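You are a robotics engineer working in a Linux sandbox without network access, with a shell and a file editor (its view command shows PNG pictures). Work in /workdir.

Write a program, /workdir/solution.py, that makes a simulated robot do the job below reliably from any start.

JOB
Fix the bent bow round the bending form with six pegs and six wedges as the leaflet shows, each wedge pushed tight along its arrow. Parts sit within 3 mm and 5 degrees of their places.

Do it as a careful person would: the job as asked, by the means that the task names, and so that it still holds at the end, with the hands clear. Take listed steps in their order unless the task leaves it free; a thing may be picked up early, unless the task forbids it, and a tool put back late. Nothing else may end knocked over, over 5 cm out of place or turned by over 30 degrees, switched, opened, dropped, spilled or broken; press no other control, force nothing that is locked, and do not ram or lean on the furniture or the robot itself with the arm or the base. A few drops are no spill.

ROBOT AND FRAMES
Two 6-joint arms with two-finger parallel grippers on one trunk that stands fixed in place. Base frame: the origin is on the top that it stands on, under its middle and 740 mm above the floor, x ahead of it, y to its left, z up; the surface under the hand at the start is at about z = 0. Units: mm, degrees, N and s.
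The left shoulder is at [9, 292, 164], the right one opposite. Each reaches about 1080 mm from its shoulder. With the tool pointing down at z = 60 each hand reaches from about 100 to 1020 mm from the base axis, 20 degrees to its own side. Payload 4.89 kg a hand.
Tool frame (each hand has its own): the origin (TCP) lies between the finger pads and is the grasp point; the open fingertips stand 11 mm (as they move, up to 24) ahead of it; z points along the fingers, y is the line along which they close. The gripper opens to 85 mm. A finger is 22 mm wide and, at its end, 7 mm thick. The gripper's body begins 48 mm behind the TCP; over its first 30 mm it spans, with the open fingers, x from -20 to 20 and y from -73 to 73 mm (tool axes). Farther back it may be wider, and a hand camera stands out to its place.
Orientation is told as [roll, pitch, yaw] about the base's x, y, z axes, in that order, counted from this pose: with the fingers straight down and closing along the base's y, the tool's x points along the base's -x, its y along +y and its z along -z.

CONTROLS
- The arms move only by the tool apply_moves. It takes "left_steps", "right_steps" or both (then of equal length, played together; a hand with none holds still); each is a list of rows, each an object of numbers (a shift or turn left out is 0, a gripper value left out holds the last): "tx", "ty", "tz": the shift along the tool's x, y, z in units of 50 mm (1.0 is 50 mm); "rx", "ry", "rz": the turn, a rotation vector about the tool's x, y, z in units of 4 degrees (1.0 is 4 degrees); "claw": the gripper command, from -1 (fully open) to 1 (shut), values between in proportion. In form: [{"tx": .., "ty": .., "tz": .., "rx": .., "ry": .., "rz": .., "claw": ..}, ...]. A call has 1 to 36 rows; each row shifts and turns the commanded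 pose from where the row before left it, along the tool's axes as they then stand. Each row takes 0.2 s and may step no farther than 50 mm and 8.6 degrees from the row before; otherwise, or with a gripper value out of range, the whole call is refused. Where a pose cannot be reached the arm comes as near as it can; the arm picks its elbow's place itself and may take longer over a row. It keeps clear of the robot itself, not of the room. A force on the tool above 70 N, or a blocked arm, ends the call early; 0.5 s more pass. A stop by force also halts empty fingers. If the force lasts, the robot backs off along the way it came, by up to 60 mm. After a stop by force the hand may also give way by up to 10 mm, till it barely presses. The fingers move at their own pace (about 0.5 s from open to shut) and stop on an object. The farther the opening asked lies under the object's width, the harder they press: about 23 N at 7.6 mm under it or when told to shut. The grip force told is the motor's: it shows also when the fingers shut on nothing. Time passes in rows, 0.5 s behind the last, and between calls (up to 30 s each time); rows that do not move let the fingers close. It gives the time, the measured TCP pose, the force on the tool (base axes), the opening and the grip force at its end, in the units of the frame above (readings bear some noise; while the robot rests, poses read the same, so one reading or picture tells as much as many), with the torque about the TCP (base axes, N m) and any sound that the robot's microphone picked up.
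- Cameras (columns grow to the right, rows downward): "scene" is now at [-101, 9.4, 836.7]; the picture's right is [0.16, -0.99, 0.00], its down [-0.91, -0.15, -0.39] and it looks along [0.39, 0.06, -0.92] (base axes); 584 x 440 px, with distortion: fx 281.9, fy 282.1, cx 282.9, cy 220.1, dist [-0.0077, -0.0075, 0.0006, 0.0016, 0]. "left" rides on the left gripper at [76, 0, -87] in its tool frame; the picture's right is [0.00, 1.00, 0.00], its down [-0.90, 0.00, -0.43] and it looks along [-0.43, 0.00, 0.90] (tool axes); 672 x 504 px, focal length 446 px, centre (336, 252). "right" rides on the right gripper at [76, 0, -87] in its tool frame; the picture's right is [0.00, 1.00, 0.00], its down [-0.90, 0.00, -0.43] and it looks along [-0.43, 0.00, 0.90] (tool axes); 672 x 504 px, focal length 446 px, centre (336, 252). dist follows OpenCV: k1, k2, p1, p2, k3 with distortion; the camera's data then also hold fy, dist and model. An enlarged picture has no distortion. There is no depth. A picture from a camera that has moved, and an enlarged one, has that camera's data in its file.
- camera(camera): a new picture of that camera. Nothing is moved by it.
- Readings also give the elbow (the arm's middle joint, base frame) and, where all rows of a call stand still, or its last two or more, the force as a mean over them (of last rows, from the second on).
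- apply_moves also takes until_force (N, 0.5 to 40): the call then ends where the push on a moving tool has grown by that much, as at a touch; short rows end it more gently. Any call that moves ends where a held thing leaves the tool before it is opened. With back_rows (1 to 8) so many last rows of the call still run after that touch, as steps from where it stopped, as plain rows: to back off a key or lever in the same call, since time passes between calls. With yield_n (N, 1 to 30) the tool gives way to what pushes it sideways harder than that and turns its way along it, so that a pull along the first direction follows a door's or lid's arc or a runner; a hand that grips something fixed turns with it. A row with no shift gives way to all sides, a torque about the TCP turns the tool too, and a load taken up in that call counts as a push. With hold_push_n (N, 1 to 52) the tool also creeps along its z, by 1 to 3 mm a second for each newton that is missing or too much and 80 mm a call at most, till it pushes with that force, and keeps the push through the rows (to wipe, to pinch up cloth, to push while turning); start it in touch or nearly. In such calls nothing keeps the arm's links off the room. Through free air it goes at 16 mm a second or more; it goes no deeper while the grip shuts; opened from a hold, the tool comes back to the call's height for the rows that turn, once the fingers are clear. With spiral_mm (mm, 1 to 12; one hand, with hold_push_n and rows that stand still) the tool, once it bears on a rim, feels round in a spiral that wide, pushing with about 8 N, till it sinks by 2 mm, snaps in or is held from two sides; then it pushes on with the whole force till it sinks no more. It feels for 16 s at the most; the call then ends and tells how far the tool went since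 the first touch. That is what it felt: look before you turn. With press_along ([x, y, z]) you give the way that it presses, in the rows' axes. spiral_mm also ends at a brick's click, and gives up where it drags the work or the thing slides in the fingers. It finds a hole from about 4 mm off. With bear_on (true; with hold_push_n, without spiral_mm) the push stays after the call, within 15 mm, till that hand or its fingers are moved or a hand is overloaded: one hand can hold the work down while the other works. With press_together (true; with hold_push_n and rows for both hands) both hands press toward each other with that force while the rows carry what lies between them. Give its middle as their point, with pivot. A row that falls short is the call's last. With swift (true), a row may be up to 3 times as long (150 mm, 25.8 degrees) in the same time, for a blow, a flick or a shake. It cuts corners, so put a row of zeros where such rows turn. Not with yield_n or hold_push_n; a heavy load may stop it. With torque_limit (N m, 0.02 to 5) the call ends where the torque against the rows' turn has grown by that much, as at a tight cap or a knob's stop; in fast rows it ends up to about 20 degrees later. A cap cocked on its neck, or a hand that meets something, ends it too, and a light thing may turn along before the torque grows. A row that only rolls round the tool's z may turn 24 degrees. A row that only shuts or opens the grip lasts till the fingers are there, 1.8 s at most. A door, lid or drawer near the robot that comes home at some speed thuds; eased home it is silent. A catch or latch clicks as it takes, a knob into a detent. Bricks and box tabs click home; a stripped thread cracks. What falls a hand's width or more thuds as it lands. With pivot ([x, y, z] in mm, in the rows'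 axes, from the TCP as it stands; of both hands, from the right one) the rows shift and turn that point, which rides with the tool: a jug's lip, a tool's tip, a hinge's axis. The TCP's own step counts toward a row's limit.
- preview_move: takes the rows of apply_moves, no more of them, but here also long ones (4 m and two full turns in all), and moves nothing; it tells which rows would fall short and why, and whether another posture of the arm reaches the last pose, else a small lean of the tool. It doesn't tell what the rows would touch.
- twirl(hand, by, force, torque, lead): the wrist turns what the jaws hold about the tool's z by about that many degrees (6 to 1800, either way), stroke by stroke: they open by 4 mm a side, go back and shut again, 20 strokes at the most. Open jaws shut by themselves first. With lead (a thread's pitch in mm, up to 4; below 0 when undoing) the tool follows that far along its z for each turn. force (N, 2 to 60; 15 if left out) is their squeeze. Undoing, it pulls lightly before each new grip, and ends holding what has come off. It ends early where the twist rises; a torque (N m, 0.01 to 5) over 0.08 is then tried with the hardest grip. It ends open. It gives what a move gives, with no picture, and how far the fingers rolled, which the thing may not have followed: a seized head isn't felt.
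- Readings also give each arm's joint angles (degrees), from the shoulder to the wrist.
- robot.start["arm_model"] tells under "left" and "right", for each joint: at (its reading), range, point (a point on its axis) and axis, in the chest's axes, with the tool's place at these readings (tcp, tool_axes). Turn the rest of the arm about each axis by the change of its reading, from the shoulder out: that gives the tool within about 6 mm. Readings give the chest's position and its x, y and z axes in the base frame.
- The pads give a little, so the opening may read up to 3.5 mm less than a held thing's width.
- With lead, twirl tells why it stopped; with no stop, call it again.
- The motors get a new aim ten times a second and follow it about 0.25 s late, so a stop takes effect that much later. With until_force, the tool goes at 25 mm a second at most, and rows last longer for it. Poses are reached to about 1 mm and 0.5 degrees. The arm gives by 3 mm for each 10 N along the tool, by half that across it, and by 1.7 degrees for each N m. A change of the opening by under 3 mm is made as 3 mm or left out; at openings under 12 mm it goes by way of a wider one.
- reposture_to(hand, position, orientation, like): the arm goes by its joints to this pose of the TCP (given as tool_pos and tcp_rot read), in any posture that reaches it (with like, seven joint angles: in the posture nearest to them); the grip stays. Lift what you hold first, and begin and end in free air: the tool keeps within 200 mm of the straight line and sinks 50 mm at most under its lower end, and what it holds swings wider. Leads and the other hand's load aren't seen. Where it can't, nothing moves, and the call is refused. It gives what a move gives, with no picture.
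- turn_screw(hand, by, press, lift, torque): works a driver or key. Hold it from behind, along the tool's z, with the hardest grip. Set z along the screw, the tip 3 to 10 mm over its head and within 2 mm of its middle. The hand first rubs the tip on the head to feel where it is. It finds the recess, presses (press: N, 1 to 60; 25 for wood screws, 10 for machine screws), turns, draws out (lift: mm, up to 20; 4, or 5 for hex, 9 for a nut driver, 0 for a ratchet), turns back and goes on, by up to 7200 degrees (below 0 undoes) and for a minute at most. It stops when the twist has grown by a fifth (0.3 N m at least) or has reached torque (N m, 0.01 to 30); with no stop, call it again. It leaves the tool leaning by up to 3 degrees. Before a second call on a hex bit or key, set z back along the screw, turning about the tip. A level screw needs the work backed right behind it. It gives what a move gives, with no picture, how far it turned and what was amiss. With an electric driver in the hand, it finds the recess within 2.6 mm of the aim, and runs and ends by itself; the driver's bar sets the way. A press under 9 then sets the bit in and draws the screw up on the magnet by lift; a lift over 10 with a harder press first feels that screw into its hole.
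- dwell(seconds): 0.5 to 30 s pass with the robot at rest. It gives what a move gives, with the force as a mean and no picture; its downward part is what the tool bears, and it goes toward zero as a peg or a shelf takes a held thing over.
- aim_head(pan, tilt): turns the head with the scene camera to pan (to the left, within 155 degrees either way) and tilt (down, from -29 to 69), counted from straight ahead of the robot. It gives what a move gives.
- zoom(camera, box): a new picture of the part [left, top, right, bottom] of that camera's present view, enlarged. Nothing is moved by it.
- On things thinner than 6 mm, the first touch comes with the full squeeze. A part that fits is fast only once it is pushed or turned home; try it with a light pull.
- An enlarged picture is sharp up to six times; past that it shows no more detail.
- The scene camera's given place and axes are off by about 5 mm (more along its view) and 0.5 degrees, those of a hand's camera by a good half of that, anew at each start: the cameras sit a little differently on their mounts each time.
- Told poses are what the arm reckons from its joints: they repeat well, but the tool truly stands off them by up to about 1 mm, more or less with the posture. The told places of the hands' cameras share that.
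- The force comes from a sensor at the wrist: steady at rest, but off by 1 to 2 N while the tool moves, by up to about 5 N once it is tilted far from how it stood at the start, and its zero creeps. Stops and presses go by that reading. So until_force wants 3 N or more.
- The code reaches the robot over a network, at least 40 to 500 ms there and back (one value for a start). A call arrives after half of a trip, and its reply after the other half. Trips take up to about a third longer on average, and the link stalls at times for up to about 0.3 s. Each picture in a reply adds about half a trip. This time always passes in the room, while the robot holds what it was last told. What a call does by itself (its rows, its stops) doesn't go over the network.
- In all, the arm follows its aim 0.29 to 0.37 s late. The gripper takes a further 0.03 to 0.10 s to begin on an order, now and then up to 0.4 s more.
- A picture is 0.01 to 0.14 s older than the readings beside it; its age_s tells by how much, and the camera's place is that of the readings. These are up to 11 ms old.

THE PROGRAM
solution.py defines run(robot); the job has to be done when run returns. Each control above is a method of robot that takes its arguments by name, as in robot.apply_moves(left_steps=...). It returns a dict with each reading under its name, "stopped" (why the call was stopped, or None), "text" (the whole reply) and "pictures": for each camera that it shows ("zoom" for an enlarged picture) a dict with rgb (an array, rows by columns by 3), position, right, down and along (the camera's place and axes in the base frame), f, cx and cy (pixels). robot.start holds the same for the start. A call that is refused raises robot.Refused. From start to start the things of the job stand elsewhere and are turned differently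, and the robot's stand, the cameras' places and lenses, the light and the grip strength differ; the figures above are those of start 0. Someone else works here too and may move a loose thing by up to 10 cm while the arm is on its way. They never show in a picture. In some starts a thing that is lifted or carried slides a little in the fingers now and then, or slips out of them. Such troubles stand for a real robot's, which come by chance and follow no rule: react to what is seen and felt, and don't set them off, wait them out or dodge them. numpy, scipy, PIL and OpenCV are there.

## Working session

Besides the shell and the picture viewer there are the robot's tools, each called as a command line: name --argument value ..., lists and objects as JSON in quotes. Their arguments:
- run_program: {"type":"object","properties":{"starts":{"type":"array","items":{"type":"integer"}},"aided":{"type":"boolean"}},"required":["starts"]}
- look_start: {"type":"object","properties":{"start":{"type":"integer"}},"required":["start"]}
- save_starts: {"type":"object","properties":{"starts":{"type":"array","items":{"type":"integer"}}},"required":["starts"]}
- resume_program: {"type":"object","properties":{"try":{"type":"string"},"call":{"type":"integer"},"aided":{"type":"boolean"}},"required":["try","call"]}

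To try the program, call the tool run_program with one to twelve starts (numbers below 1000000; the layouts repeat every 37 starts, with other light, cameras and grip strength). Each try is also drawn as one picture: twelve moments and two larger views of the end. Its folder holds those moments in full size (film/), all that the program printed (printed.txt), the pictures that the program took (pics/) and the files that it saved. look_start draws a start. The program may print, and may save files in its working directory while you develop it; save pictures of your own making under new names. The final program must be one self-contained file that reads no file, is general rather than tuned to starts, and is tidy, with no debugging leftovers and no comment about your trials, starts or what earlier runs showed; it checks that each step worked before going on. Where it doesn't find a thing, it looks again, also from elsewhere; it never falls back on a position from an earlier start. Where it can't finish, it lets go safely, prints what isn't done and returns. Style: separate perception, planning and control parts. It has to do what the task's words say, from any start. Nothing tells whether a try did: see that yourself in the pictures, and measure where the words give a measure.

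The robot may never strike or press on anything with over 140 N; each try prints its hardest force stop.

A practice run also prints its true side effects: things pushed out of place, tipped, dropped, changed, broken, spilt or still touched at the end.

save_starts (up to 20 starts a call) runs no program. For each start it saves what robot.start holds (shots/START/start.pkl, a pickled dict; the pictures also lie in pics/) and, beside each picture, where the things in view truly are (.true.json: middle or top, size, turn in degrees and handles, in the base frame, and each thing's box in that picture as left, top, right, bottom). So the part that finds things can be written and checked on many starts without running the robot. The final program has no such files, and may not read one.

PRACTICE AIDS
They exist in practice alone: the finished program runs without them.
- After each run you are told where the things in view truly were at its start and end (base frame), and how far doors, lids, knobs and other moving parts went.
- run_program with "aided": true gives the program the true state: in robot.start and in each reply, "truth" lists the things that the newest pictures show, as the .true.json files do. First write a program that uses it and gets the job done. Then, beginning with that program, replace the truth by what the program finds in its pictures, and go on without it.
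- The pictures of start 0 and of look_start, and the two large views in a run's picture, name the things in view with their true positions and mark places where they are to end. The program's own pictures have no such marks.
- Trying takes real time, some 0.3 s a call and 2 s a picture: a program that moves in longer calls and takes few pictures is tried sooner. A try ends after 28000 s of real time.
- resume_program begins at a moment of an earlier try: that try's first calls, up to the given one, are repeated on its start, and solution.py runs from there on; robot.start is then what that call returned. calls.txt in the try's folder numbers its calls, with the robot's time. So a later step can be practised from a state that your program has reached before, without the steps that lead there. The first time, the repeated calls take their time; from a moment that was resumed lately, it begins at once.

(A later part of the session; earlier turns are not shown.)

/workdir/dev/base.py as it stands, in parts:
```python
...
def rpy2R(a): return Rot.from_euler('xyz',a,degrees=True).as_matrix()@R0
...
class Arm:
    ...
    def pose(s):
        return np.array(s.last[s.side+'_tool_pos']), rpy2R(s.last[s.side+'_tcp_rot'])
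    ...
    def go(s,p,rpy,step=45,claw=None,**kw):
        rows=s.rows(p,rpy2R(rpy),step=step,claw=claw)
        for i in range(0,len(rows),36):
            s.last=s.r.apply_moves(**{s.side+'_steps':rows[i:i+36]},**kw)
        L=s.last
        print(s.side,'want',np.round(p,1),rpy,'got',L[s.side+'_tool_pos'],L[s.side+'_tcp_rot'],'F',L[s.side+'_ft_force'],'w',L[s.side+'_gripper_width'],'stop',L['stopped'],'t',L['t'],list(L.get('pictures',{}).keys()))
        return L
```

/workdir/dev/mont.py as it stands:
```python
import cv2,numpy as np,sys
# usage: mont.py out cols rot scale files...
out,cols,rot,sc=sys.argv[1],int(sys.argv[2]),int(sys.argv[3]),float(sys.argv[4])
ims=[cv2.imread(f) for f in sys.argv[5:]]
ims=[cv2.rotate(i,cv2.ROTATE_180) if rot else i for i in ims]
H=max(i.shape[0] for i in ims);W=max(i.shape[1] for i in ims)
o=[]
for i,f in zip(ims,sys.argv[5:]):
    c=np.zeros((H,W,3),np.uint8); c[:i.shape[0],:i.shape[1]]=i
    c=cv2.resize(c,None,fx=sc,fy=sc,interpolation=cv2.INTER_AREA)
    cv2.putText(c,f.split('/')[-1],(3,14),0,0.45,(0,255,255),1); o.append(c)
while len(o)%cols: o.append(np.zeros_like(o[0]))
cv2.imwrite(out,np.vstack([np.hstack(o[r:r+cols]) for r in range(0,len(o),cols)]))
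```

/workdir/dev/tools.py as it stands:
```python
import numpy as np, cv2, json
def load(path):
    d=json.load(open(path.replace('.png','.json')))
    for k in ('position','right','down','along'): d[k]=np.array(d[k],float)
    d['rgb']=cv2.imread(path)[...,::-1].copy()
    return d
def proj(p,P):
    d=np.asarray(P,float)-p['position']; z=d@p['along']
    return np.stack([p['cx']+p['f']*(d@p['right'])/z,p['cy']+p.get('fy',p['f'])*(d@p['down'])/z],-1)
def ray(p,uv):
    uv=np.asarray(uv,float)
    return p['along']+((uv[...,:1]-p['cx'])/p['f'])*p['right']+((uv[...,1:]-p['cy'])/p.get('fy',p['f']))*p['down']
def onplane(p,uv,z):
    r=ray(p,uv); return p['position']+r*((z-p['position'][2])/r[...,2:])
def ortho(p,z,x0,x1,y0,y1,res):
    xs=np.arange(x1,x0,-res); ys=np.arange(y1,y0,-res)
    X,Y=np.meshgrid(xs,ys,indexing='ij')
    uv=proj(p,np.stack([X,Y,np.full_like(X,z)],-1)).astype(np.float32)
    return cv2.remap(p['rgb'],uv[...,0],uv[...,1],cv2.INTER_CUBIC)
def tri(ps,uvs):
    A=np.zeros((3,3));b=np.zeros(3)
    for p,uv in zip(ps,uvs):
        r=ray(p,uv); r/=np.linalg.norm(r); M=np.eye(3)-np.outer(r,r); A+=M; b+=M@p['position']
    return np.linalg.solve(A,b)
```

View /workdir/dev/a.png

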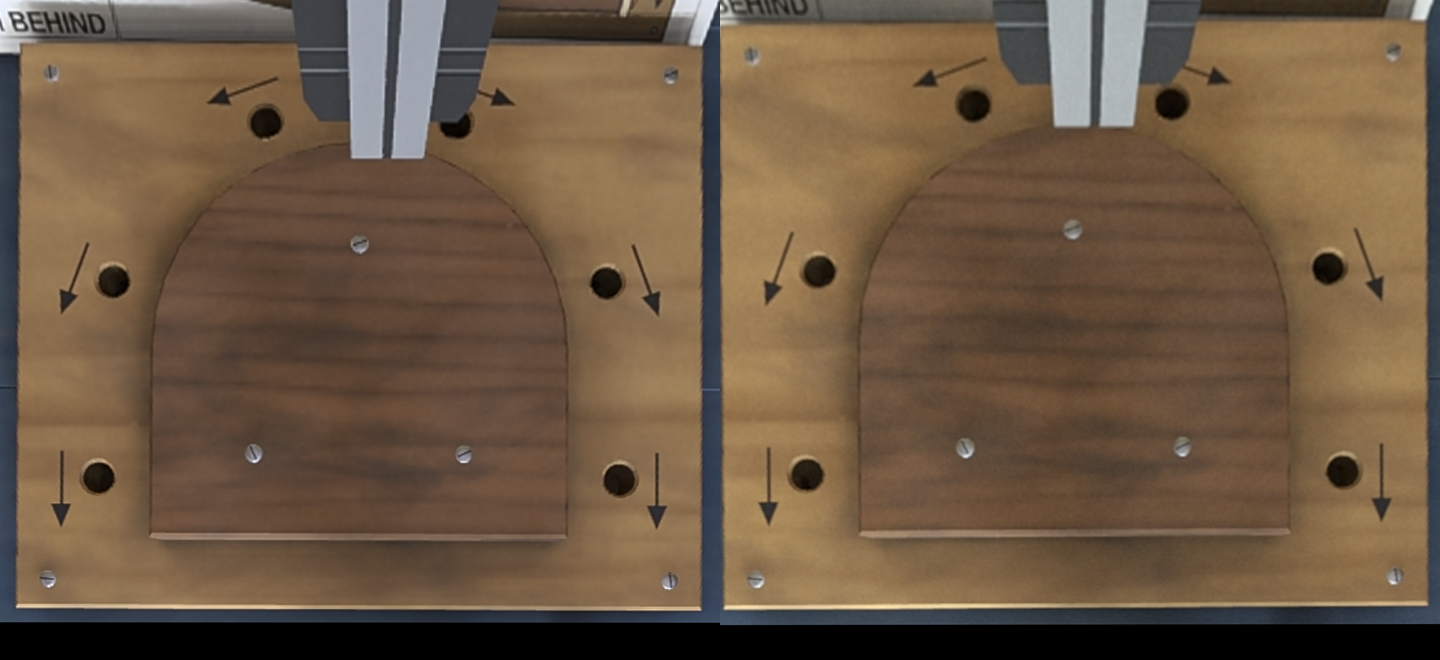

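```bash
cd /workdir; cat > dev/ba1.py <<'E'
import sys; sys.path.insert(0,'dev')
from tools import *
from base import rpy2R
import pickle
from scipy.optimize import least_squares
from scipy.spatial.transform import Rotation as Rot
from scipy import ndimage as ndi
M=[]
for s in range(37):
    st=pickle.load(open(f'shots/{s}/start.pkl','rb'))
    for c in('left','right'):
        R=rpy2R(st[c+'_tcp_rot']);p=st['pictures'][c]
        M.append(np.r_[R.T@(p['position']-st[c+'_tool_pos']),R.T@p['along'],R.T@p['right']])
M=np.array(M); print('mount',M.mean(0).round(4),M.std(0).round(4))
REC=pickle.load(open('runs/006_start0/rec.pkl','rb'))
def corrected(p,m):
    A=np.stack([p['right'],p['down'],p['along']],1)
    A2=A@Rot.from_rotvec(np.radians(m[3:6])).as_matrix()
    q=dict(p); q.update(position=p['position']+A@m[:3],right=A2[:,0],down=A2[:,1],along=A2[:,2]); return q
F=np.array([[291,171,29],[388,166,29],[468,88,29],[468,-6,29],[388,-84,29],[291,-89,29],
 [240,196,30],[494,196,30],[494,-114,30],[240,-114,30],[298,89,54],[298,-7,54],[396,41,54]],float)
def sample(p,P,img):
    uv=proj(p,P).astype(np.float32)
    ok=(uv[...,0]>1)&(uv[...,0]<670)&(uv[...,1]>1)&(uv[...,1]<502)
    return cv2.remap(img,uv[...,0],uv[...,1],cv2.INTER_CUBIC),ok
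def find(p,P,hole,reach):
    im=p['rgb'].astype(np.float32)
    sig=im.sum(2)/3 if hole else (im[...,0]-im[...,2])/(im.sum(2)+30)*300
    r0=8.3 if hole else 4.0
    g=np.arange(-reach-14,reach+14.01,0.5); X,Y=np.meshgrid(g,g,indexing='ij')
    pat,ok=sample(p,P+np.stack([X,Y,0*X],-1),sig)
    if not ok[28:-28,28:-28].any(): return None
    k=np.arange(-14,14.01,.5); D=np.hypot(*np.meshgrid(k,k))
    K=((D>r0+1)&(D<r0+4))/((D>r0+1)&(D<r0+4)).sum()-(D<r0)/(D<r0).sum()
    c=cv2.matchTemplate(pat,K.astype(np.float32),cv2.TM_CCOEFF_NORMED)
    i,j=np.unravel_index(c.argmax(),c.shape)
    if c.max()<0.6: return None
    C=P+[g[i+28],g[j+28],0]
    th=np.radians(np.arange(0,360,10)); U=np.stack([np.cos(th),np.sin(th),0*th],-1); rr=np.arange(r0-2.5,r0+2.5,.1)
    for it in range(2):
        pr,ok=sample(p,C+U[:,None]*rr[None,:,None],sig)
        if not ok.all(): return None
        d=ndi.gaussian_filter1d(pr,3,axis=1,order=1); r=rr[d.argmax(1)]
        s=least_squares(lambda x:U[:,0]*x[0]+U[:,1]*x[1]+x[2]-r,[0,0,r0],loss='soft_l1',f_scale=.2)
        C=C+[s.x[0],s.x[1],0]
    if np.std(s.fun)>0.5: return None
    return proj(p,C),s.x[2]
mounts={'left':np.zeros(6),'right':np.zeros(6)}
for it,reach in enumerate((14,5,3)):
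    obs=[]
    for n,r in enumerate(REC):
        p=corrected(r['pic'],mounts[r['side']])
        for k,P in enumerate(F):
            o=find(p,P,k<6,reach)
            if o is not None and not (o[0][1]>380 or (o[0][1]>280 and abs(o[0][0]-330)<75)): obs.append((n,k,o[0],o[1]))
    def res(x):
        m={'left':x[:6],'right':x[6:12]}; G=x[12:].reshape(-1,3)
        ps=[corrected(r['pic'],m[r['side']]) for r in REC]
        return np.concatenate([proj(ps[n],G[k])-uv for n,k,uv,_ in obs])
    s=least_squares(res,np.r_[mounts['left'],mounts['right'],F.ravel()],loss='soft_l1',f_scale=.7)
    mounts={'left':s.x[:6],'right':s.x[6:12]}; F=s.x[12:].reshape(-1,3)
    print(len(obs),'med px',np.median(np.abs(s.fun)),np.std(s.fun))
np.set_printoptions(suppress=True,precision=2)
print(mounts); print(F)
print('radius',np.median([o[3] for o in obs if o[1]<6]),np.median([o[3] for o in obs if o[1]>=6]))
e=s.fun.reshape(-1,2)
for n in range(len(REC)):
    i=[j for j,o in enumerate(obs) if o[0]==n]; print(n,len(i),e[i].mean(0),e[i].std(0))
pickle.dump((mounts,F),open('dev/ba.pkl','wb'))
E
python3 dev/ba1.py
```

```text
mount [ 7.63776e+01  3.92000e-02 -8.70050e+01 -4.30200e-01  3.00000e-04
  9.02700e-01  2.00000e-04  1.00000e+00 -2.00000e-04] [0.3666 0.3413 0.2777 0.0009 0.001  0.0004 0.0011 0.     0.001 ]
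131 med px 0.19272153661677294 0.3580306199546316
135 med px 0.2008884623396625 0.3553219269264145
134 med px 0.20271162991764413 0.35564205727055825
{'left': array([ 3.43,  1.29, -6.48, -0.4 ,  0.35, -0.18]), 'right': array([ 2.38, -1.52,  3.02,  0.08,  0.04,  0.32])}
[[ 292.41  178.67   29.46]
 [ 393.16  172.22   29.24]
 [ 474.72   94.75   29.66]
 [ 474.82   -2.31   29.82]
 [ 393.55  -80.05   28.82]
 [ 292.85  -86.85   28.78]
 [ 240.49  203.39   31.12]
 [ 498.71  204.05   31.14]
 [ 499.84 -112.44   29.14]
 [ 240.74 -111.73   30.46]
 [ 300.74   95.9    54.62]
 [ 300.9    -4.04   54.5 ]
 [ 400.98   46.11   54.75]]
radius 7.89416314057955 4.38658174790511
0 10 [0.2 0.2] [0.09 0.09]
1 5 [-0.1   0.55] [0.23 0.18]
2 5 [0.79 0.1 ] [0.19 0.07]
3 7 [0.17 0.06] [0.17 0.22]
4 5 [-0.24 -0.05] [0.11 0.11]
5 5 [-0.55 -0.25] [0.31 0.2 ]
6 5 [-0.25 -0.35] [0.24 0.17]
7 10 [-0.1 -0.1] [0.19 0.16]
8 4 [0.09 0.02] [0.15 0.03]
9 9 [ 0.09 -0.37] [0.2  0.23]
10 4 [-0.42  0.61] [0.06 0.13]
11 9 [-0.21 -0.08] [0.14 0.13]
12 6 [0.26 0.93] [0.16 0.15]
13 2 [-0.14 -0.22] [0.05 0.08]
14 7 [ 0.35 -0.16] [0.08 0.33]
15 7 [0.19 0.03] [0.15 0.19]
16 5 [ 0.45 -0.17] [0.09 0.15]
17 5 [-0.12 -0.04] [0.16 0.09]
18 8 [-0.21 -0.05] [0.1  0.07]
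19 4 [0.66 0.15] [0.25 0.13]
20 7 [-0.55  0.13] [0.21 0.19]
21 5 [-0.28 -0.26] [0.07 0.1 ]
```

```bash
cd /workdir; cat >> dev/tools.py <<'E'
from scipy.spatial.transform import Rotation as Rot
def corrected(p,m):
    A=np.stack([p['right'],p['down'],p['along']],1)
    A2=A@Rot.from_rotvec(np.radians(m[3:6])).as_matrix()
    q=dict(p); q.update(position=p['position']+A@m[:3],right=A2[:,0],down=A2[:,1],along=A2[:,2]); return q
def orthof(p,c,yaw,z,x0,x1,y0,y1,res,grid=10):
    xs=np.arange(x1,x0,-res); ys=np.arange(y1,y0,-res)
    X,Y=np.meshgrid(xs,ys,indexing='ij'); a=np.radians(yaw)
    uv=proj(p,np.stack([c[0]+X*np.cos(a)-Y*np.sin(a),c[1]+X*np.sin(a)+Y*np.cos(a),np.full_like(X,z)],-1)).astype(np.float32)
    im=cv2.remap(p['rgb'],uv[...,0],uv[...,1],cv2.INTER_CUBIC)
    if grid:
        for x in np.arange(np.ceil(x0/grid)*grid,x1,grid):
            for y in np.arange(np.ceil(y0/grid)*grid,y1,grid):
                cv2.circle(im,(int(round((y1-y)/res)),int(round((x1-x)/res))),1,(255,255,0) if x==0 or y==0 else (0,255,0),-1)
    return im
E
cat > dev/meas.py <<'E'
import sys; sys.path.insert(0,'dev')
from tools import *
import pickle
from scipy import ndimage as ndi
from scipy.optimize import least_squares
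np.set_printoptions(suppress=True,precision=2,linewidth=200)
mounts,F=pickle.load(open('dev/ba.pkl','rb'))
# bow
for f in('018','020'):
    p=corrected(load(f'runs/005_start0/pics/{f}_left.png'),mounts['left'])
    im=p['rgb'].astype(np.float32); sig=(im[...,0]-im[...,2])/(im.sum(2)+30)
    def outline(x,t,off):
        cx,cy,a=x[:3]; R=108
        out=[];N=[]
        for s in t:
            if abs(s)<=90: n=np.array([np.cos(np.radians(s)),np.sin(np.radians(s))]); q=n*(R+off)
            else: n=np.array([0,np.sign(s)]); q=n*(R+off)+[-(abs(s)-90),0]
            M=np.array([[np.cos(a),-np.sin(a)],[np.sin(a),np.cos(a)]])
            out.append(M@q+[cx,cy]); N.append(M@n)
        return np.array(out),np.array(N)
    a=np.radians(107+90); x=[321-9.5*np.cos(a),430-9.5*np.sin(a),a]
    t=np.arange(-180,181,10.)
    for sgn in(1,-1):
        P,N=outline(x,t,6*sgn); N=N*sgn
        facing=((p['position'][:2]-P)*N).sum(1)>0
        z=np.where(facing,0,20.)
        rr=np.arange(-5,5,.1)
        Q=np.concatenate([P[:,None]+N[:,None]*rr[None,:,None],np.broadcast_to(z[:,None,None],(len(t),len(rr),1))],-1)
        uv=proj(p,Q).astype(np.float32); pr=cv2.remap(sig,uv[...,0],uv[...,1],cv2.INTER_LINEAR)
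        d=ndi.gaussian_filter1d(pr,4,axis=1,order=1)
        print(f,sgn,108+6*sgn+sgn*rr[d.argmin(1)])
a=orthof(p,x[:2],np.degrees(x[2]),20,-110,125,-125,125,.3)
w=corrected(load('runs/005_start0/pics/027_zoom.png'),mounts['right'])
b=orthof(w,[294,-237],-19,22,-39.1,39.2,-20,20,.1,5)
REC=pickle.load(open('runs/006_start0/rec.pkl','rb'))
c=orthof(corrected(load('runs/005_start0/pics/011_left.png'),mounts['left']),[350.9,45.95],0.1,54,-110,125,-125,125,.3)
cv2.imwrite('dev/a.png',np.hstack([a[:783],b[:783],c[:783]])[...,::-1])
E
python3 dev/meas.py
```

```text
018 1 [113.1 116.3 109.4 111.3 110.7 109.8 117.1 115.8 113.8 116.  116.2 116.6 116.9 116.7 116.9 116.6 116.6 116.4 116.5 116.4 116.2 115.9 115.5 115.3 114.9 114.7 114.2 114.  114.3 113.9 114.2 114.3 114.3
 114.4 114.3 109.4 109. ]
018 -1 [ 98.4  97.9  97.8  97.6  97.6  97.9 100.7 100.6 100.6 100.6 100.5 101.1 100.9 101.  101.  101.  100.7 100.6 100.7 100.6 100.6 100.1 100.1  99.8  99.7  99.3  99.   99.1  99.2  99.2  99.2  99.3  99.4
  99.3  99.4  99.5  99.5]
020 1 [115.9 115.8 115.9 115.8 115.7 115.8 115.7 115.7 115.6 115.7 115.8 116.3 116.4 116.5 116.4 115.9 115.6 115.9 116.2 116.5 115.9 115.5 115.1 114.9 114.4 114.2 113.8 113.7 113.7 113.8 113.7 113.9 113.8
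 113.9 114.  113.7 114. ]
020 -1 [100.6 100.7 100.7 100.5 100.6 100.5 100.7 100.6 100.7 100.7 100.6 100.8 100.7 100.6 100.8 100.8 100.8 100.7 100.5 100.2  99.7 100.1  99.8  99.6  99.3  99.2  99.2  99.1  98.9  99.   99.1  99.3  99.2
  99.2  99.   99.3  99.2]
```

View /workdir/dev/a.png

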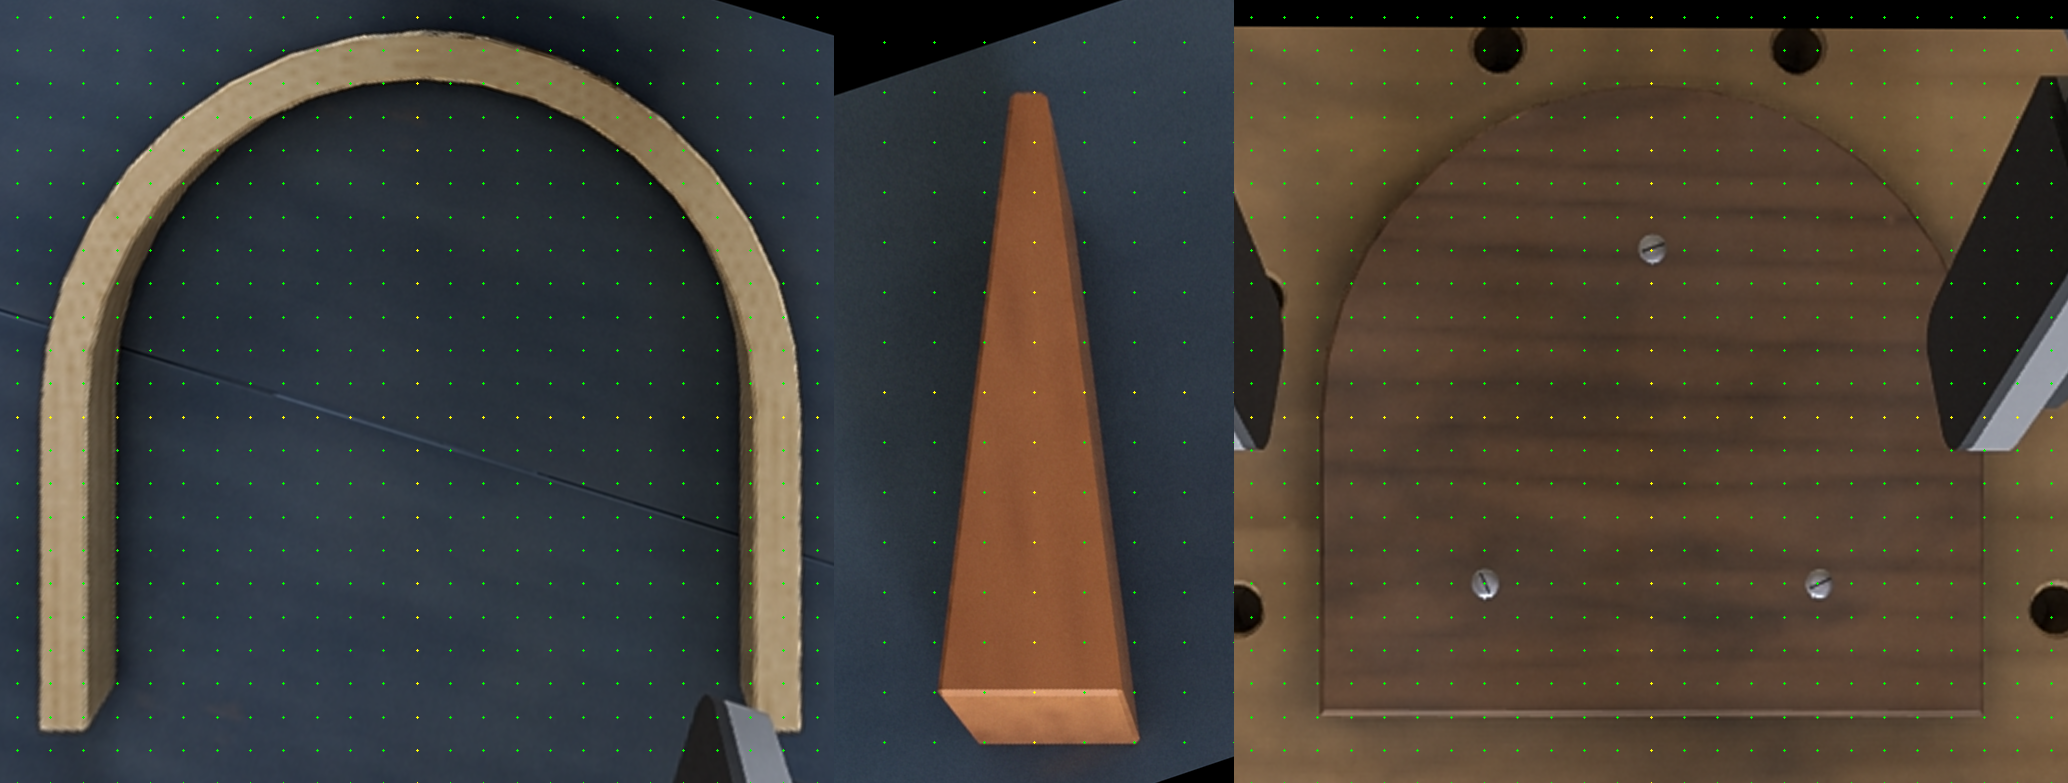

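```bash
cd /workdir; cat dev/base.py | sed 's/^        print(s.side/        0 and print(s.side/' > solution.py; cat >> solution.py <<'E'
def prev(A,pts):
    rows=[];st=A.pose()
    for p,rpy in pts:
        rows+=A.rows(p,rpy2R(rpy),step=60,ang=30,start=st); st=(np.array(p,float),rpy2R(rpy))
    r=A.r.preview_move(**{A.side+'_steps':rows})
    return len(rows),r
def run(robot):
    f=open('log.txt','w')
    L=Arm(robot,'left'); R=Arm(robot,'right')
    L.go([350,100,330],[0,0,0]); L.go([330,300,330],[0,0,0]); R.go([450,-600,330],[0,0,0]); robot.camera(camera='scene')
    n,r=prev(R,[([300,-250,100],[0,0,0])]); print(n,r,file=f)
    for p in ([35,-287],[61,-190],[125,-267],[170,-330],[140,-283],[165,-213],[207,-349],[241,-403],[262,-428],[232,-525],[90,-91],[101,-15],[144,39],[78,-57]):
        for yaw in (0,):
            n,r=prev(R,[([330,-200,200],[0,0,0]),(p+[120],[0,0,yaw]),(p+[30],[0,0,yaw])]); print('R',p,yaw,n,r['text'],file=f)
    R.go([250,-800,330],[0,0,-60]); R.go([0,-850,330],[0,0,-90]); robot.camera(camera='scene')
    print(R.last['text'],file=f)
    L.last=R.last
    for p in ([35,-287],[61,-190],[125,-267],[170,-330],[207,-349],[90,-91],[101,-15],[78,-57]):
        for yaw in (0,-90,-180,90):
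            n,r=prev(L,[([250,-150,200],[0,0,yaw]),(p+[120],[0,0,yaw]),(p+[30],[0,0,yaw])]); print('L',p,yaw,n,r['text'],file=f)
    L.go([230,-200,250],[0,0,-90]); robot.camera(camera='left'); robot.camera(camera='scene')
    L.go([330,200,300],[0,0,0])
    R.go([250,-800,330],[0,0,-60]); R.go([450,-500,330],[0,0,0]); R.go([330,-150,330],[0,0,0]); robot.camera(camera='scene')
    # side views of the right hand
    R.go([330,-120,260],[0,0,0],claw=0.6)
    L.go([330,120,260],[0,0,-90]); L.go([330,120,230],[-64.6,0,-0]) if 0 else None
    L.go([330,130,220],[0,-64.6,-90]); robot.camera(camera='left')
    R.go([330,-120,260],[0,0,90]); robot.camera(camera='left')
    R.go([330,-120,260],[0,0,90],claw=1); R.go([330,-120,260],[0,0,90],claw=1); robot.camera(camera='left')
    print(L.last['text'],file=f)
    f.close()
E
```

```text
(no output)
```

run_program --starts '[0]' --aided true

```text
start 0: the program ran to its end; ended at 40 s after 71 calls; force stops 0; side effects: none; picture: runs/007_start0/film.png
truly, at the start (base frame, mm): bent oak bow middle [321.0, 430.0, 10.0], turned 107.0 degrees; walnut peg middle [414.0, -212.0, 40.0], turned -72.0 degrees; cherry wedge middle [35.0, -287.0, 11.0], turned -110.0 degrees; walnut peg middle [429.0, -260.0, 40.0], turned -72.0 degrees; cherry wedge middle [294.0, -237.0, 11.0], turned -19.0 degrees; walnut peg middle [444.0, -307.0, 40.0], turned -72.0 degrees; cherry wedge middle [582.0, -257.0, 11.0], turned -153.0 degrees; walnut peg middle [462.0, -197.0, 40.0], turned -72.0 degrees; cherry wedge middle [583.0, -368.0, 11.0], turned 63.0 degrees; walnut peg middle [477.0, -245.0, 40.0], turned -72.0 degrees; cherry wedge middle [164.0, -78.0, 11.0], turned 24.0 degrees; walnut peg middle [492.0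, -292.0, 40.0], turned -72.0 degrees; leaflet middle [622.0, 72.0, 133.0], turned -91.0 degrees; peg block middle [453.0, -252.0, 13.0], turned -72.0 degrees
truly, at the end (base frame, mm): bent oak bow middle [321.0, 430.0, 10.0], turned 107.0 degrees; walnut peg middle [414.0, -212.0, 40.0], turned -72.0 degrees; cherry wedge middle [35.0, -287.0, 11.0], turned -110.0 degrees; walnut peg middle [429.0, -260.0, 40.0], turned -72.0 degrees; cherry wedge middle [294.0, -237.0, 11.0], turned -19.0 degrees; walnut peg middle [444.0, -307.0, 40.0], turned -72.0 degrees; cherry wedge middle [582.0, -257.0, 11.0], turned -153.0 degrees; walnut peg middle [462.0, -197.0, 40.0], turned -72.0 degrees; cherry wedge middle [583.0, -368.0, 11.0], turned 63.0 degrees; walnut peg middle [477.0, -245.0, 40.0], turned -72.0 degrees; cherry wedge middle [164.0, -78.0, 11.0], turned 24.0 degrees; walnut peg middle [492.0, -292.0, 40.0], turned -72.0 degrees; cherry wedge middle [202.0, -363.0, 11.0], turned -80.0 degrees; peg block middle [453.0, -252.0, 13.0], turned -72.0 degrees; leaflet middle [622.0, 72.0, 133.0], turned -91.0 degrees
```

```bash
cd /workdir; D=$(ls -d runs/*/ | tail -1); echo $D; cut -c1-330 $D/log.txt | grep -vE "^(left_ft|right_ft|chest|head|t:|.*gripper_)" | head -90; ls $D/pics/*.png
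```

```text
runs/007_start0/
8 {'stopped': None, 'text': 'every row is in reach', 'every row is in reach': '', 'truth': [{'name': 'bent oak bow', 'centre': [321.0, 430.0, 10.0], 'size': [228.0, 209.0, 20.0], 'yaw': 107.0, 'tilt': 0, 'foot_top_z': [0.0, 20.0]}, {'name': 'walnut peg', 'centre': [414.0, -212.0, 40.0], 'size': [16.0, 16.0, 68.0], 'yaw': -72.0, 
R [35, -287] 0 16 right hand would fall short: row 12, 13, 14, 15, 16 (row 12: the arm would meet the robot's body; short by 14.0 mm and 0.0 degrees; no clear posture reaches the last pose from here)
R [61, -190] 0 15 right hand would fall short: row 15 (row 15: the arm would meet the robot's body; short by 17.0 mm and 0.0 degrees; no clear posture reaches the last pose from here; it does with the tool turned by [-15.0, 0.0, 0.0] degrees about the base axes)
R [125, -267] 0 14 right hand would fall short: row 12, 13, 14 (row 12: the arm would meet the robot's body; short by 50.0 mm and 0.0 degrees; no clear posture reaches the last pose from here; it does with the tool turned by [-30.0, 0.0, 0.0] degrees about the base axes)
R [170, -330] 0 14 right hand would fall short: row 11, 12, 13, 14 (row 11: the arm would meet the robot's body; short by 5.0 mm and 0.0 degrees; no clear posture reaches the last pose from here; it does with the tool turned by [-21.0, -21.0, 0.0] degrees about the base axes)
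R [140, -283] 0 14 right hand would fall short: row 12, 13, 14 (row 12: the arm would meet the robot's body; short by 52.0 mm and 0.0 degrees; no clear posture reaches the last pose from here; it does with the tool turned by [-30.0, 0.0, 0.0] degrees about the base axes)
R [165, -213] 0 14 right hand would fall short: row 14 (row 14: the arm would meet the robot's body; short by 16.0 mm and 0.0 degrees; no clear posture reaches the last pose from here; it does with the tool turned by [-15.0, 0.0, 0.0] degrees about the base axes)
R [207, -349] 0 14 right hand would fall short: row 12, 13, 14 (row 12: the arm would meet the robot's body; short by 45.0 mm and 0.0 degrees; no clear posture reaches the last pose from here; it does with the tool turned by [-21.0, 21.0, 0.0] degrees about the base axes)
R [241, -403] 0 14 right hand would fall short: row 12, 13, 14 (row 12: the arm would meet the robot's body; short by 25.0 mm and 0.0 degrees; no clear posture reaches the last pose from here; it does with the tool turned by [-15.0, 0.0, 0.0] degrees about the base axes)
R [262, -428] 0 15 right hand would fall short: row 15 (row 15: the arm would meet the robot's body; short by 39.0 mm and 0.0 degrees; no clear posture reaches the last pose from here; it does with the tool turned by [-15.0, 0.0, 0.0] degrees about the base axes)
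R [232, -525] 0 16 right hand would fall short: row 13, 14, 15, 16 (row 13: the arm would meet the robot's body; short by 52.0 mm and 0.0 degrees; no clear posture reaches the last pose from here; it does with the tool turned by [-15.0, 0.0, 0.0] degrees about the base axes)
R [90, -91] 0 15 every row is in reach
R [101, -15] 0 16 right hand would fall short: row 16 (row 16: the arm would meet the robot's body; short by 18.0 mm and 0.0 degrees; no clear posture reaches the last pose from here; it does with the tool turned by [-11.0, 11.0, 0.0] degrees about the base axes)
R [144, 39] 0 16 every row is in reach
R [78, -57] 0 16 every row is in reach
left_tool_pos: [329.2, 299.1, 329.8]
left_tcp_rot: [0.0, 0.1, 0.0]
left_joint angles: [-2.8, -32.1, 0.0, 115.0, 82.9, 90.0, -2.8]
left_elbow: [-165.1, 401.9, 523.9]
right_tool_pos: [1.6, -848.3, 331.5]
right_tcp_rot: [-0.4, -0.1, -90.1]
right_joint angles: [-115.6, -11.1, 0.0, 102.2, 91.4, 90.3, -25.5]
right_elbow: [102.0, -349.1, 581.1]
right joints allow a turn about the tool's z of: [200.0, -150.0]
L [35, -287] 0 15 left hand would fall short: row 13, 14, 15 (row 13: the arm would meet the other arm; short by 36.0 mm and 0.0 degrees; no clear posture reaches the last pose from here)
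L [35, -287] -90 15 every row is in reach
L [35, -287] -180 15 left hand would fall short: row 13, 14, 15 (row 13: the arm would meet the other arm; short by 36.0 mm and 0.0 degrees; no clear posture reaches the last pose from here)
L [35, -287] 90 15 left hand would fall short: row 13, 14, 15 (row 13: the arm would meet the other arm; short by 40.0 mm and 0.0 degrees; no clear posture reaches the last pose from here; it does with the tool turned by [-21.0, -21.0, 0.0] degrees about the base axes)
L [61, -190] 0 14 every row is in reach
L [61, -190] -90 14 every row is in reach
L [61, -190] -180 14 every row is in reach
L [61, -190] 90 14 every row is in reach
L [125, -267] 0 14 left hand would fall short: row 14 (row 14: the arm would meet the robot's body; short by 13.0 mm and 0.0 degrees; no clear posture reaches the last pose from here; it does with the tool turned by [-15.0, 0.0, 0.0] degrees about the base axes)
L [125, -267] -90 14 every row is in reach
L [125, -267] -180 14 left hand would fall short: row 14 (row 14: the arm would meet the robot's body; short by 13.0 mm and 0.0 degrees; no clear posture reaches the last pose from here; it does with the tool turned by [-15.0, 0.0, 0.0] degrees about the base axes)
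L [125, -267] 90 14 left hand would fall short: row 13, 14 (row 13: the arm would meet the other arm; short by 41.0 mm and 0.0 degrees; no clear posture reaches the last pose from here; it does with the tool turned by [-11.0, -11.0, 0.0] degrees about the base axes)
L [170, -330] 0 14 left hand would fall short: row 12, 13 (row 12: the arm would meet the other arm; short by 13.0 mm and 0.0 degrees; another posture of the arm reaches the last pose)
L [170, -330] -90 14 left hand would fall short: row 13, 14 (row 13: the arm would meet the robot's body; short by 13.0 mm and 0.0 degrees; no clear posture reaches the last pose from here)
L [170, -330] -180 14 left hand would fall short: row 12, 13 (row 12: the arm would meet the other arm; short by 13.0 mm and 0.0 degrees; another posture of the arm reaches the last pose)
L [170, -330] 90 14 left hand would fall short: row 12, 13, 14 (row 12: the arm would meet the other arm; short by 42.0 mm and 0.0 degrees; no clear posture reaches the last pose from here)
L [207, -349] 0 14 left hand would fall short: row 12, 13, 14 (row 12: the arm would meet the other arm; short by 34.0 mm and 0.0 degrees; no clear posture reaches the last pose from here; it does with the tool turned by [-15.0, 0.0, 0.0] degrees about the base axes)
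L [207, -349] -90 14 left hand would fall short: row 12, 13, 14 (row 12: the arm would meet the other arm; short by 17.0 mm and 0.0 degrees; no clear posture reaches the last pose from here; it does with the tool turned by [0.0, 15.0, 0.0] degrees about the base axes)
L [207, -349] -180 14 left hand would fall short: row 12, 13, 14 (row 12: the arm would meet the other arm; short by 34.0 mm and 0.0 degrees; no clear posture reaches the last pose from here; it does with the tool turned by [-11.0, -11.0, 0.0] degrees about the base axes)
L [207, -349] 90 14 left hand would fall short: row 12, 13, 14 (row 12: the arm would meet the other arm; short by 57.0 mm and 0.0 degrees; no clear posture reaches the last pose from here; it does with the tool turned by [-30.0, 0.0, 0.0] degrees about the base axes)
L [90, -91] 0 14 every row is in reach
L [90, -91] -90 14 every row is in reach
L [90, -91] -180 14 every row is in reach
L [90, -91] 90 14 every row is in reach
L [101, -15] 0 14 left hand would fall short: row 14 (row 14: the arm would meet the robot's body; short by 25.0 mm and 0.0 degrees; no clear posture reaches the last pose from here; it does with the tool turned by [-11.0, 11.0, 0.0] degrees about the base axes)
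L [101, -15] -90 14 left hand would fall short: row 14 (row 14: the arm would meet the robot's body; short by 30.0 mm and 0.0 degrees; no clear posture reaches the last pose from here; it does with the tool turned by [0.0, 30.0, 0.0] degrees about the base axes)
L [101, -15] -180 14 every row is in reach
L [101, -15] 90 14 left hand would fall short: row 14 (row 14: the arm would meet the robot's body; short by 30.0 mm and 0.0 degrees; no clear posture reaches the last pose from here; it does with the tool turned by [0.0, 30.0, 0.0] degrees about the base axes)
L [78, -57] 0 14 every row is in reach
L [78, -57] -90 14 left hand would fall short: row 14 (row 14: the arm would meet the robot's body; short by 27.0 mm and 0.0 degrees; another posture of the arm reaches the last pose)
L [78, -57] -180 14 every row is in reach
L [78, -57] 90 14 left hand would fall short: row 14 (row 14: the arm would meet the robot's body; short by 13.0 mm and 0.0 degrees; another posture of the arm reaches the last pose)
left_tool_pos: [330.8, 129.8, 220.3]
left_tcp_rot: [0.8, -64.7, -90.7]
left_joint angles: [-13.9, -27.5, 0.0, 143.6, 89.5, 28.5, -120.1]
left_elbow: [-129.1, 365.9, 541.0]
right_tool_pos: [329.9, -120.2, 259.7]
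right_tcp_rot: [-0.2, -0.1, 0.0]
right_joint angles: [28.8, -14.2, 0.0, 115.1, 100.9, 90.2, 28.8]
right_elbow: [-33.9, -464.1, 575.9]
left joints allow a turn about the tool's z of: [50.0, -290.0]
runs/007_start0//pics/000_left.png
runs/007_start0//pics/000_right.png
runs/007_start0//pics/000_scene.png
runs/007_start0//pics/004_scene.png
runs/007_start0//pics/023_scene.png
runs/007_start0//pics/057_left.png
runs/007_start0//pics/058_scene.png
runs/007_start0//pics/065_scene.png
runs/007_start0//pics/070_left.png
runs/007_start0//pics/072_left.png
runs/007_start0//pics/076_left.png
```

```bash
cd /workdir/runs/007_start0/pics; python3 /workdir/dev/mont.py /workdir/dev/a.png 3 0 0.9 004_scene.png 023_scene.png 065_scene.png 070_left.png 072_left.png 076_left.png
```

```text
(no output)
```

View /workdir/dev/a.png

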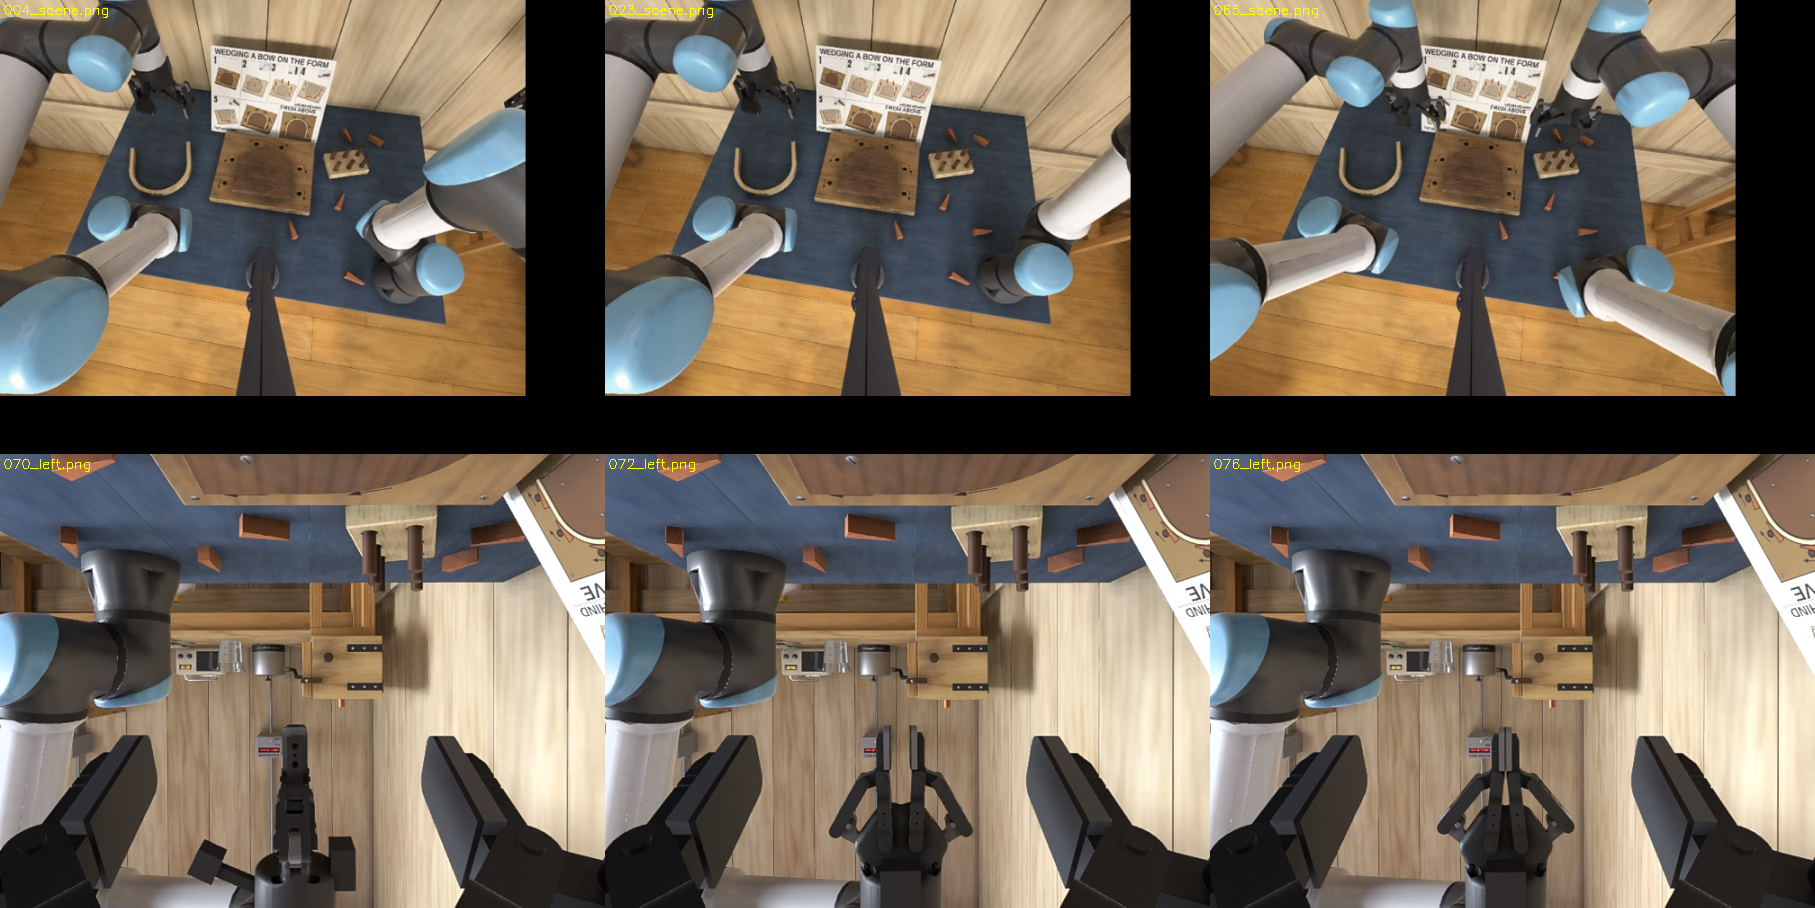

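```bash
cd /workdir; cat > dev/grip.py <<'E'
import sys; sys.path.insert(0,'dev')
from tools import *
import pickle
mounts,F=pickle.load(open('dev/ba.pkl','rb'))
o=[]
for f in('070','072'):
    p=corrected(load(f'runs/007_start0/pics/{f}_left.png'),mounts['left'])
    res=.3; xs=np.arange(-115,70,res); zs=np.arange(135,-35,-res)
    Z,X=np.meshgrid(zs,xs,indexing='ij')
    uv=proj(p,np.stack([330+X,-120+0*X,260+Z],-1)).astype(np.float32)
    im=cv2.remap(p['rgb'],uv[...,0],uv[...,1],cv2.INTER_CUBIC); im=(255*(im/255.)**.6).astype(np.uint8)
    for x in range(-110,70,10):
        for z in range(-30,135,10): cv2.circle(im,(int((x+115)/res),int((135-z)/res)),1,(255,0,0) if x%50==0 or z%50==0 else (0,255,0),-1)
    o.append(im)
cv2.imwrite('dev/a.png',np.hstack(o)[...,::-1])
E
python3 dev/grip.py
```

```text
(no output)
```

View /workdir/dev/a.png

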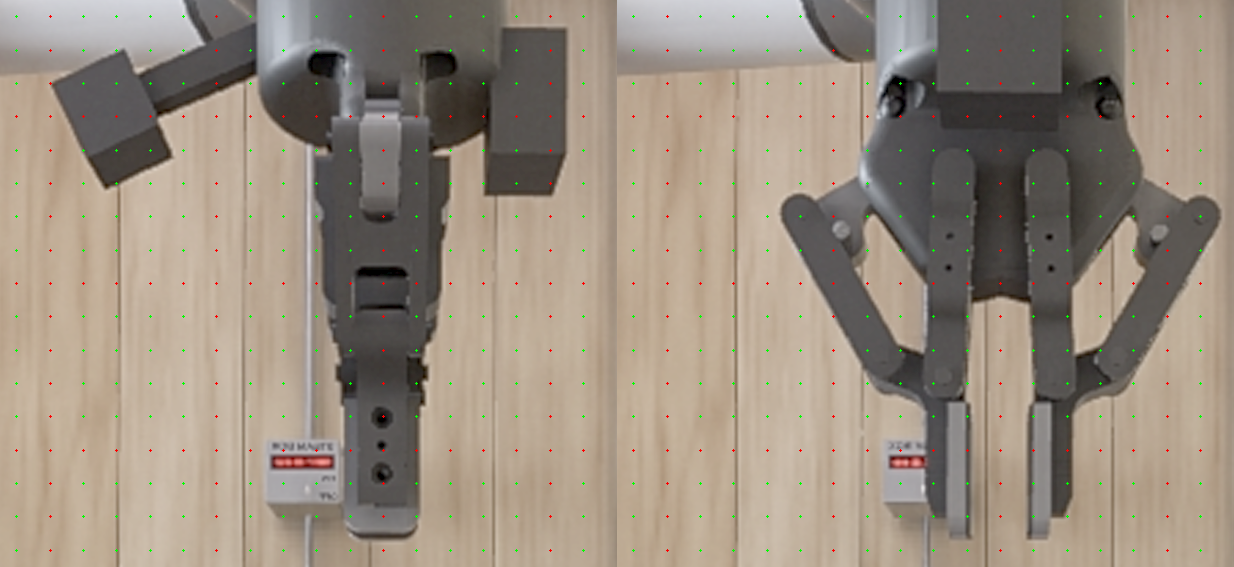

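```bash
cd /workdir
cat > dev/colours.py <<'E'
import sys; sys.path.insert(0,'dev')
from tools import *
import pickle
np.set_printoptions(suppress=True,precision=2,linewidth=200)
from collections import defaultdict
D=defaultdict(list); tiles=[]
for s in range(37):
    st=pickle.load(open(f'shots/{s}/start.pkl','rb'))
    for c in('scene','right','left'):
        p=st['pictures'][c]; im=p['rgb'].astype(np.float32)+6
        u=np.log(im[...,0]/im[...,1]); v=np.log(im[...,1]/im[...,2]); l=np.log(im[...,1])
        blue=(u+v<-0.15)&(l<np.log(130))
        if blue.mean()<0.04: continue
        tu,tv,tl=np.median(u[blue]),np.median(v[blue]),np.median(l[blue]); D['table',c].append([tu,tv,tl])
        def add(name,P):
            uv=proj(p,P).round().astype(int)
            if not(3<uv[0]<im.shape[1]-3 and 3<uv[1]<(im.shape[0]-3 if c=='scene' else 300)): return
            sl=np.s_[uv[1]-1:uv[1]+2,uv[0]-1:uv[0]+2]
            D[name,c].append([np.median(u[sl])-tu,np.median(v[sl])-tv,np.median(l[sl])-tl])
        for t in json.load(open(f'shots/{s}/pics/000_{c}.true.json'))['things']:
            P=np.array(t['centre']); a=np.radians(t['yaw']); e=np.array([np.cos(a),np.sin(a),0])
            if t['name']=='cherry wedge': add('wedge',P-10*e+[0,0,4])
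            if t['name']=='walnut peg': add('peg',P+[0,0,20])
            if t['name']=='leaflet': add('leaflet',P+[0,100,0])
            if t['name']=='peg block':
                add('block',P+[0,0,13]+25*e)
            if t['name']=='bent oak bow': add('bow',P+np.array([-e[1],e[0],0])*97.5+[0,0,5])
    if s<12: tiles.append(ortho(st['pictures']['scene'],0,-200,1000,-1200,1000,4))
for k in sorted(D):
    a=np.array(D[k]); print(k,len(a),'u',np.percentile(a[:,0],[10,50,90]),'v',np.percentile(a[:,1],[10,50,90]),'l',np.percentile(a[:,2],[10,50,90]))
for t in tiles:
    for x in (0,750): cv2.line(t,(0,(1000-x)//4),(550,(1000-x)//4),(0,255,0),1)
    for y in (-700,700): cv2.line(t,((1000-y)//4,0),((1000-y)//4,300),(0,255,0),1)
cv2.imwrite('dev/a.png',np.vstack([np.hstack([tiles[i] for i in r]) for r in ((0,4,5),(8,10,11))])[...,::-1])
E
python3 dev/colours.py
```

```text
('block', 'left') 1 u [0.29 0.29 0.29] v [0.43 0.43 0.43] l [0.76 0.76 0.76]
('block', 'right') 20 u [0.28 0.29 0.31] v [0.42 0.43 0.44] l [0.63 0.73 0.78]
('block', 'scene') 36 u [0.3  0.32 0.46] v [0.42 0.45 0.51] l [-0.34  0.5   0.59]
('bow', 'left') 1 u [0.35 0.35 0.35] v [0.48 0.48 0.48] l [0.62 0.62 0.62]
('bow', 'scene') 36 u [-0.17  0.27  0.3 ] v [0.   0.37 0.42] l [0.2  0.74 0.89]
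('leaflet', 'left') 25 u [0.14 0.16 0.25] v [0.13 0.19 0.36] l [0.77 1.03 1.4 ]
('leaflet', 'scene') 36 u [0.16 0.18 0.23] v [0.16 0.19 0.29] l [0.68 0.99 1.18]
('peg', 'left') 8 u [0.39 0.48 0.49] v [0.32 0.45 0.49] l [-0.58 -0.4   0.17]
('peg', 'right') 101 u [0.4  0.44 0.47] v [0.33 0.4  0.52] l [-0.56 -0.21 -0.06]
('peg', 'scene') 216 u [0.26 0.41 0.47] v [0.23 0.41 0.5 ] l [-0.5  -0.29  0.46]
('table', 'left') 37 u [-0.18 -0.14 -0.1 ] v [-0.15 -0.11 -0.09] l [3.83 4.08 4.21]
('table', 'right') 37 u [-0.16 -0.14 -0.11] v [-0.14 -0.12 -0.08] l [4.03 4.19 4.39]
('table', 'scene') 36 u [-0.21 -0.15 -0.11] v [-0.16 -0.13 -0.09] l [4.1  4.21 4.32]
('wedge', 'left') 1 u [0.62 0.62 0.62] v [0.58 0.58 0.58] l [-0.29 -0.29 -0.29]
('wedge', 'right') 28 u [0.61 0.62 0.65] v [0.5  0.54 0.59] l [0.17 0.32 0.4 ]
('wedge', 'scene') 195 u [0.26 0.57 0.62] v [0.12 0.46 0.54] l [-0.28  0.19  0.34]
```

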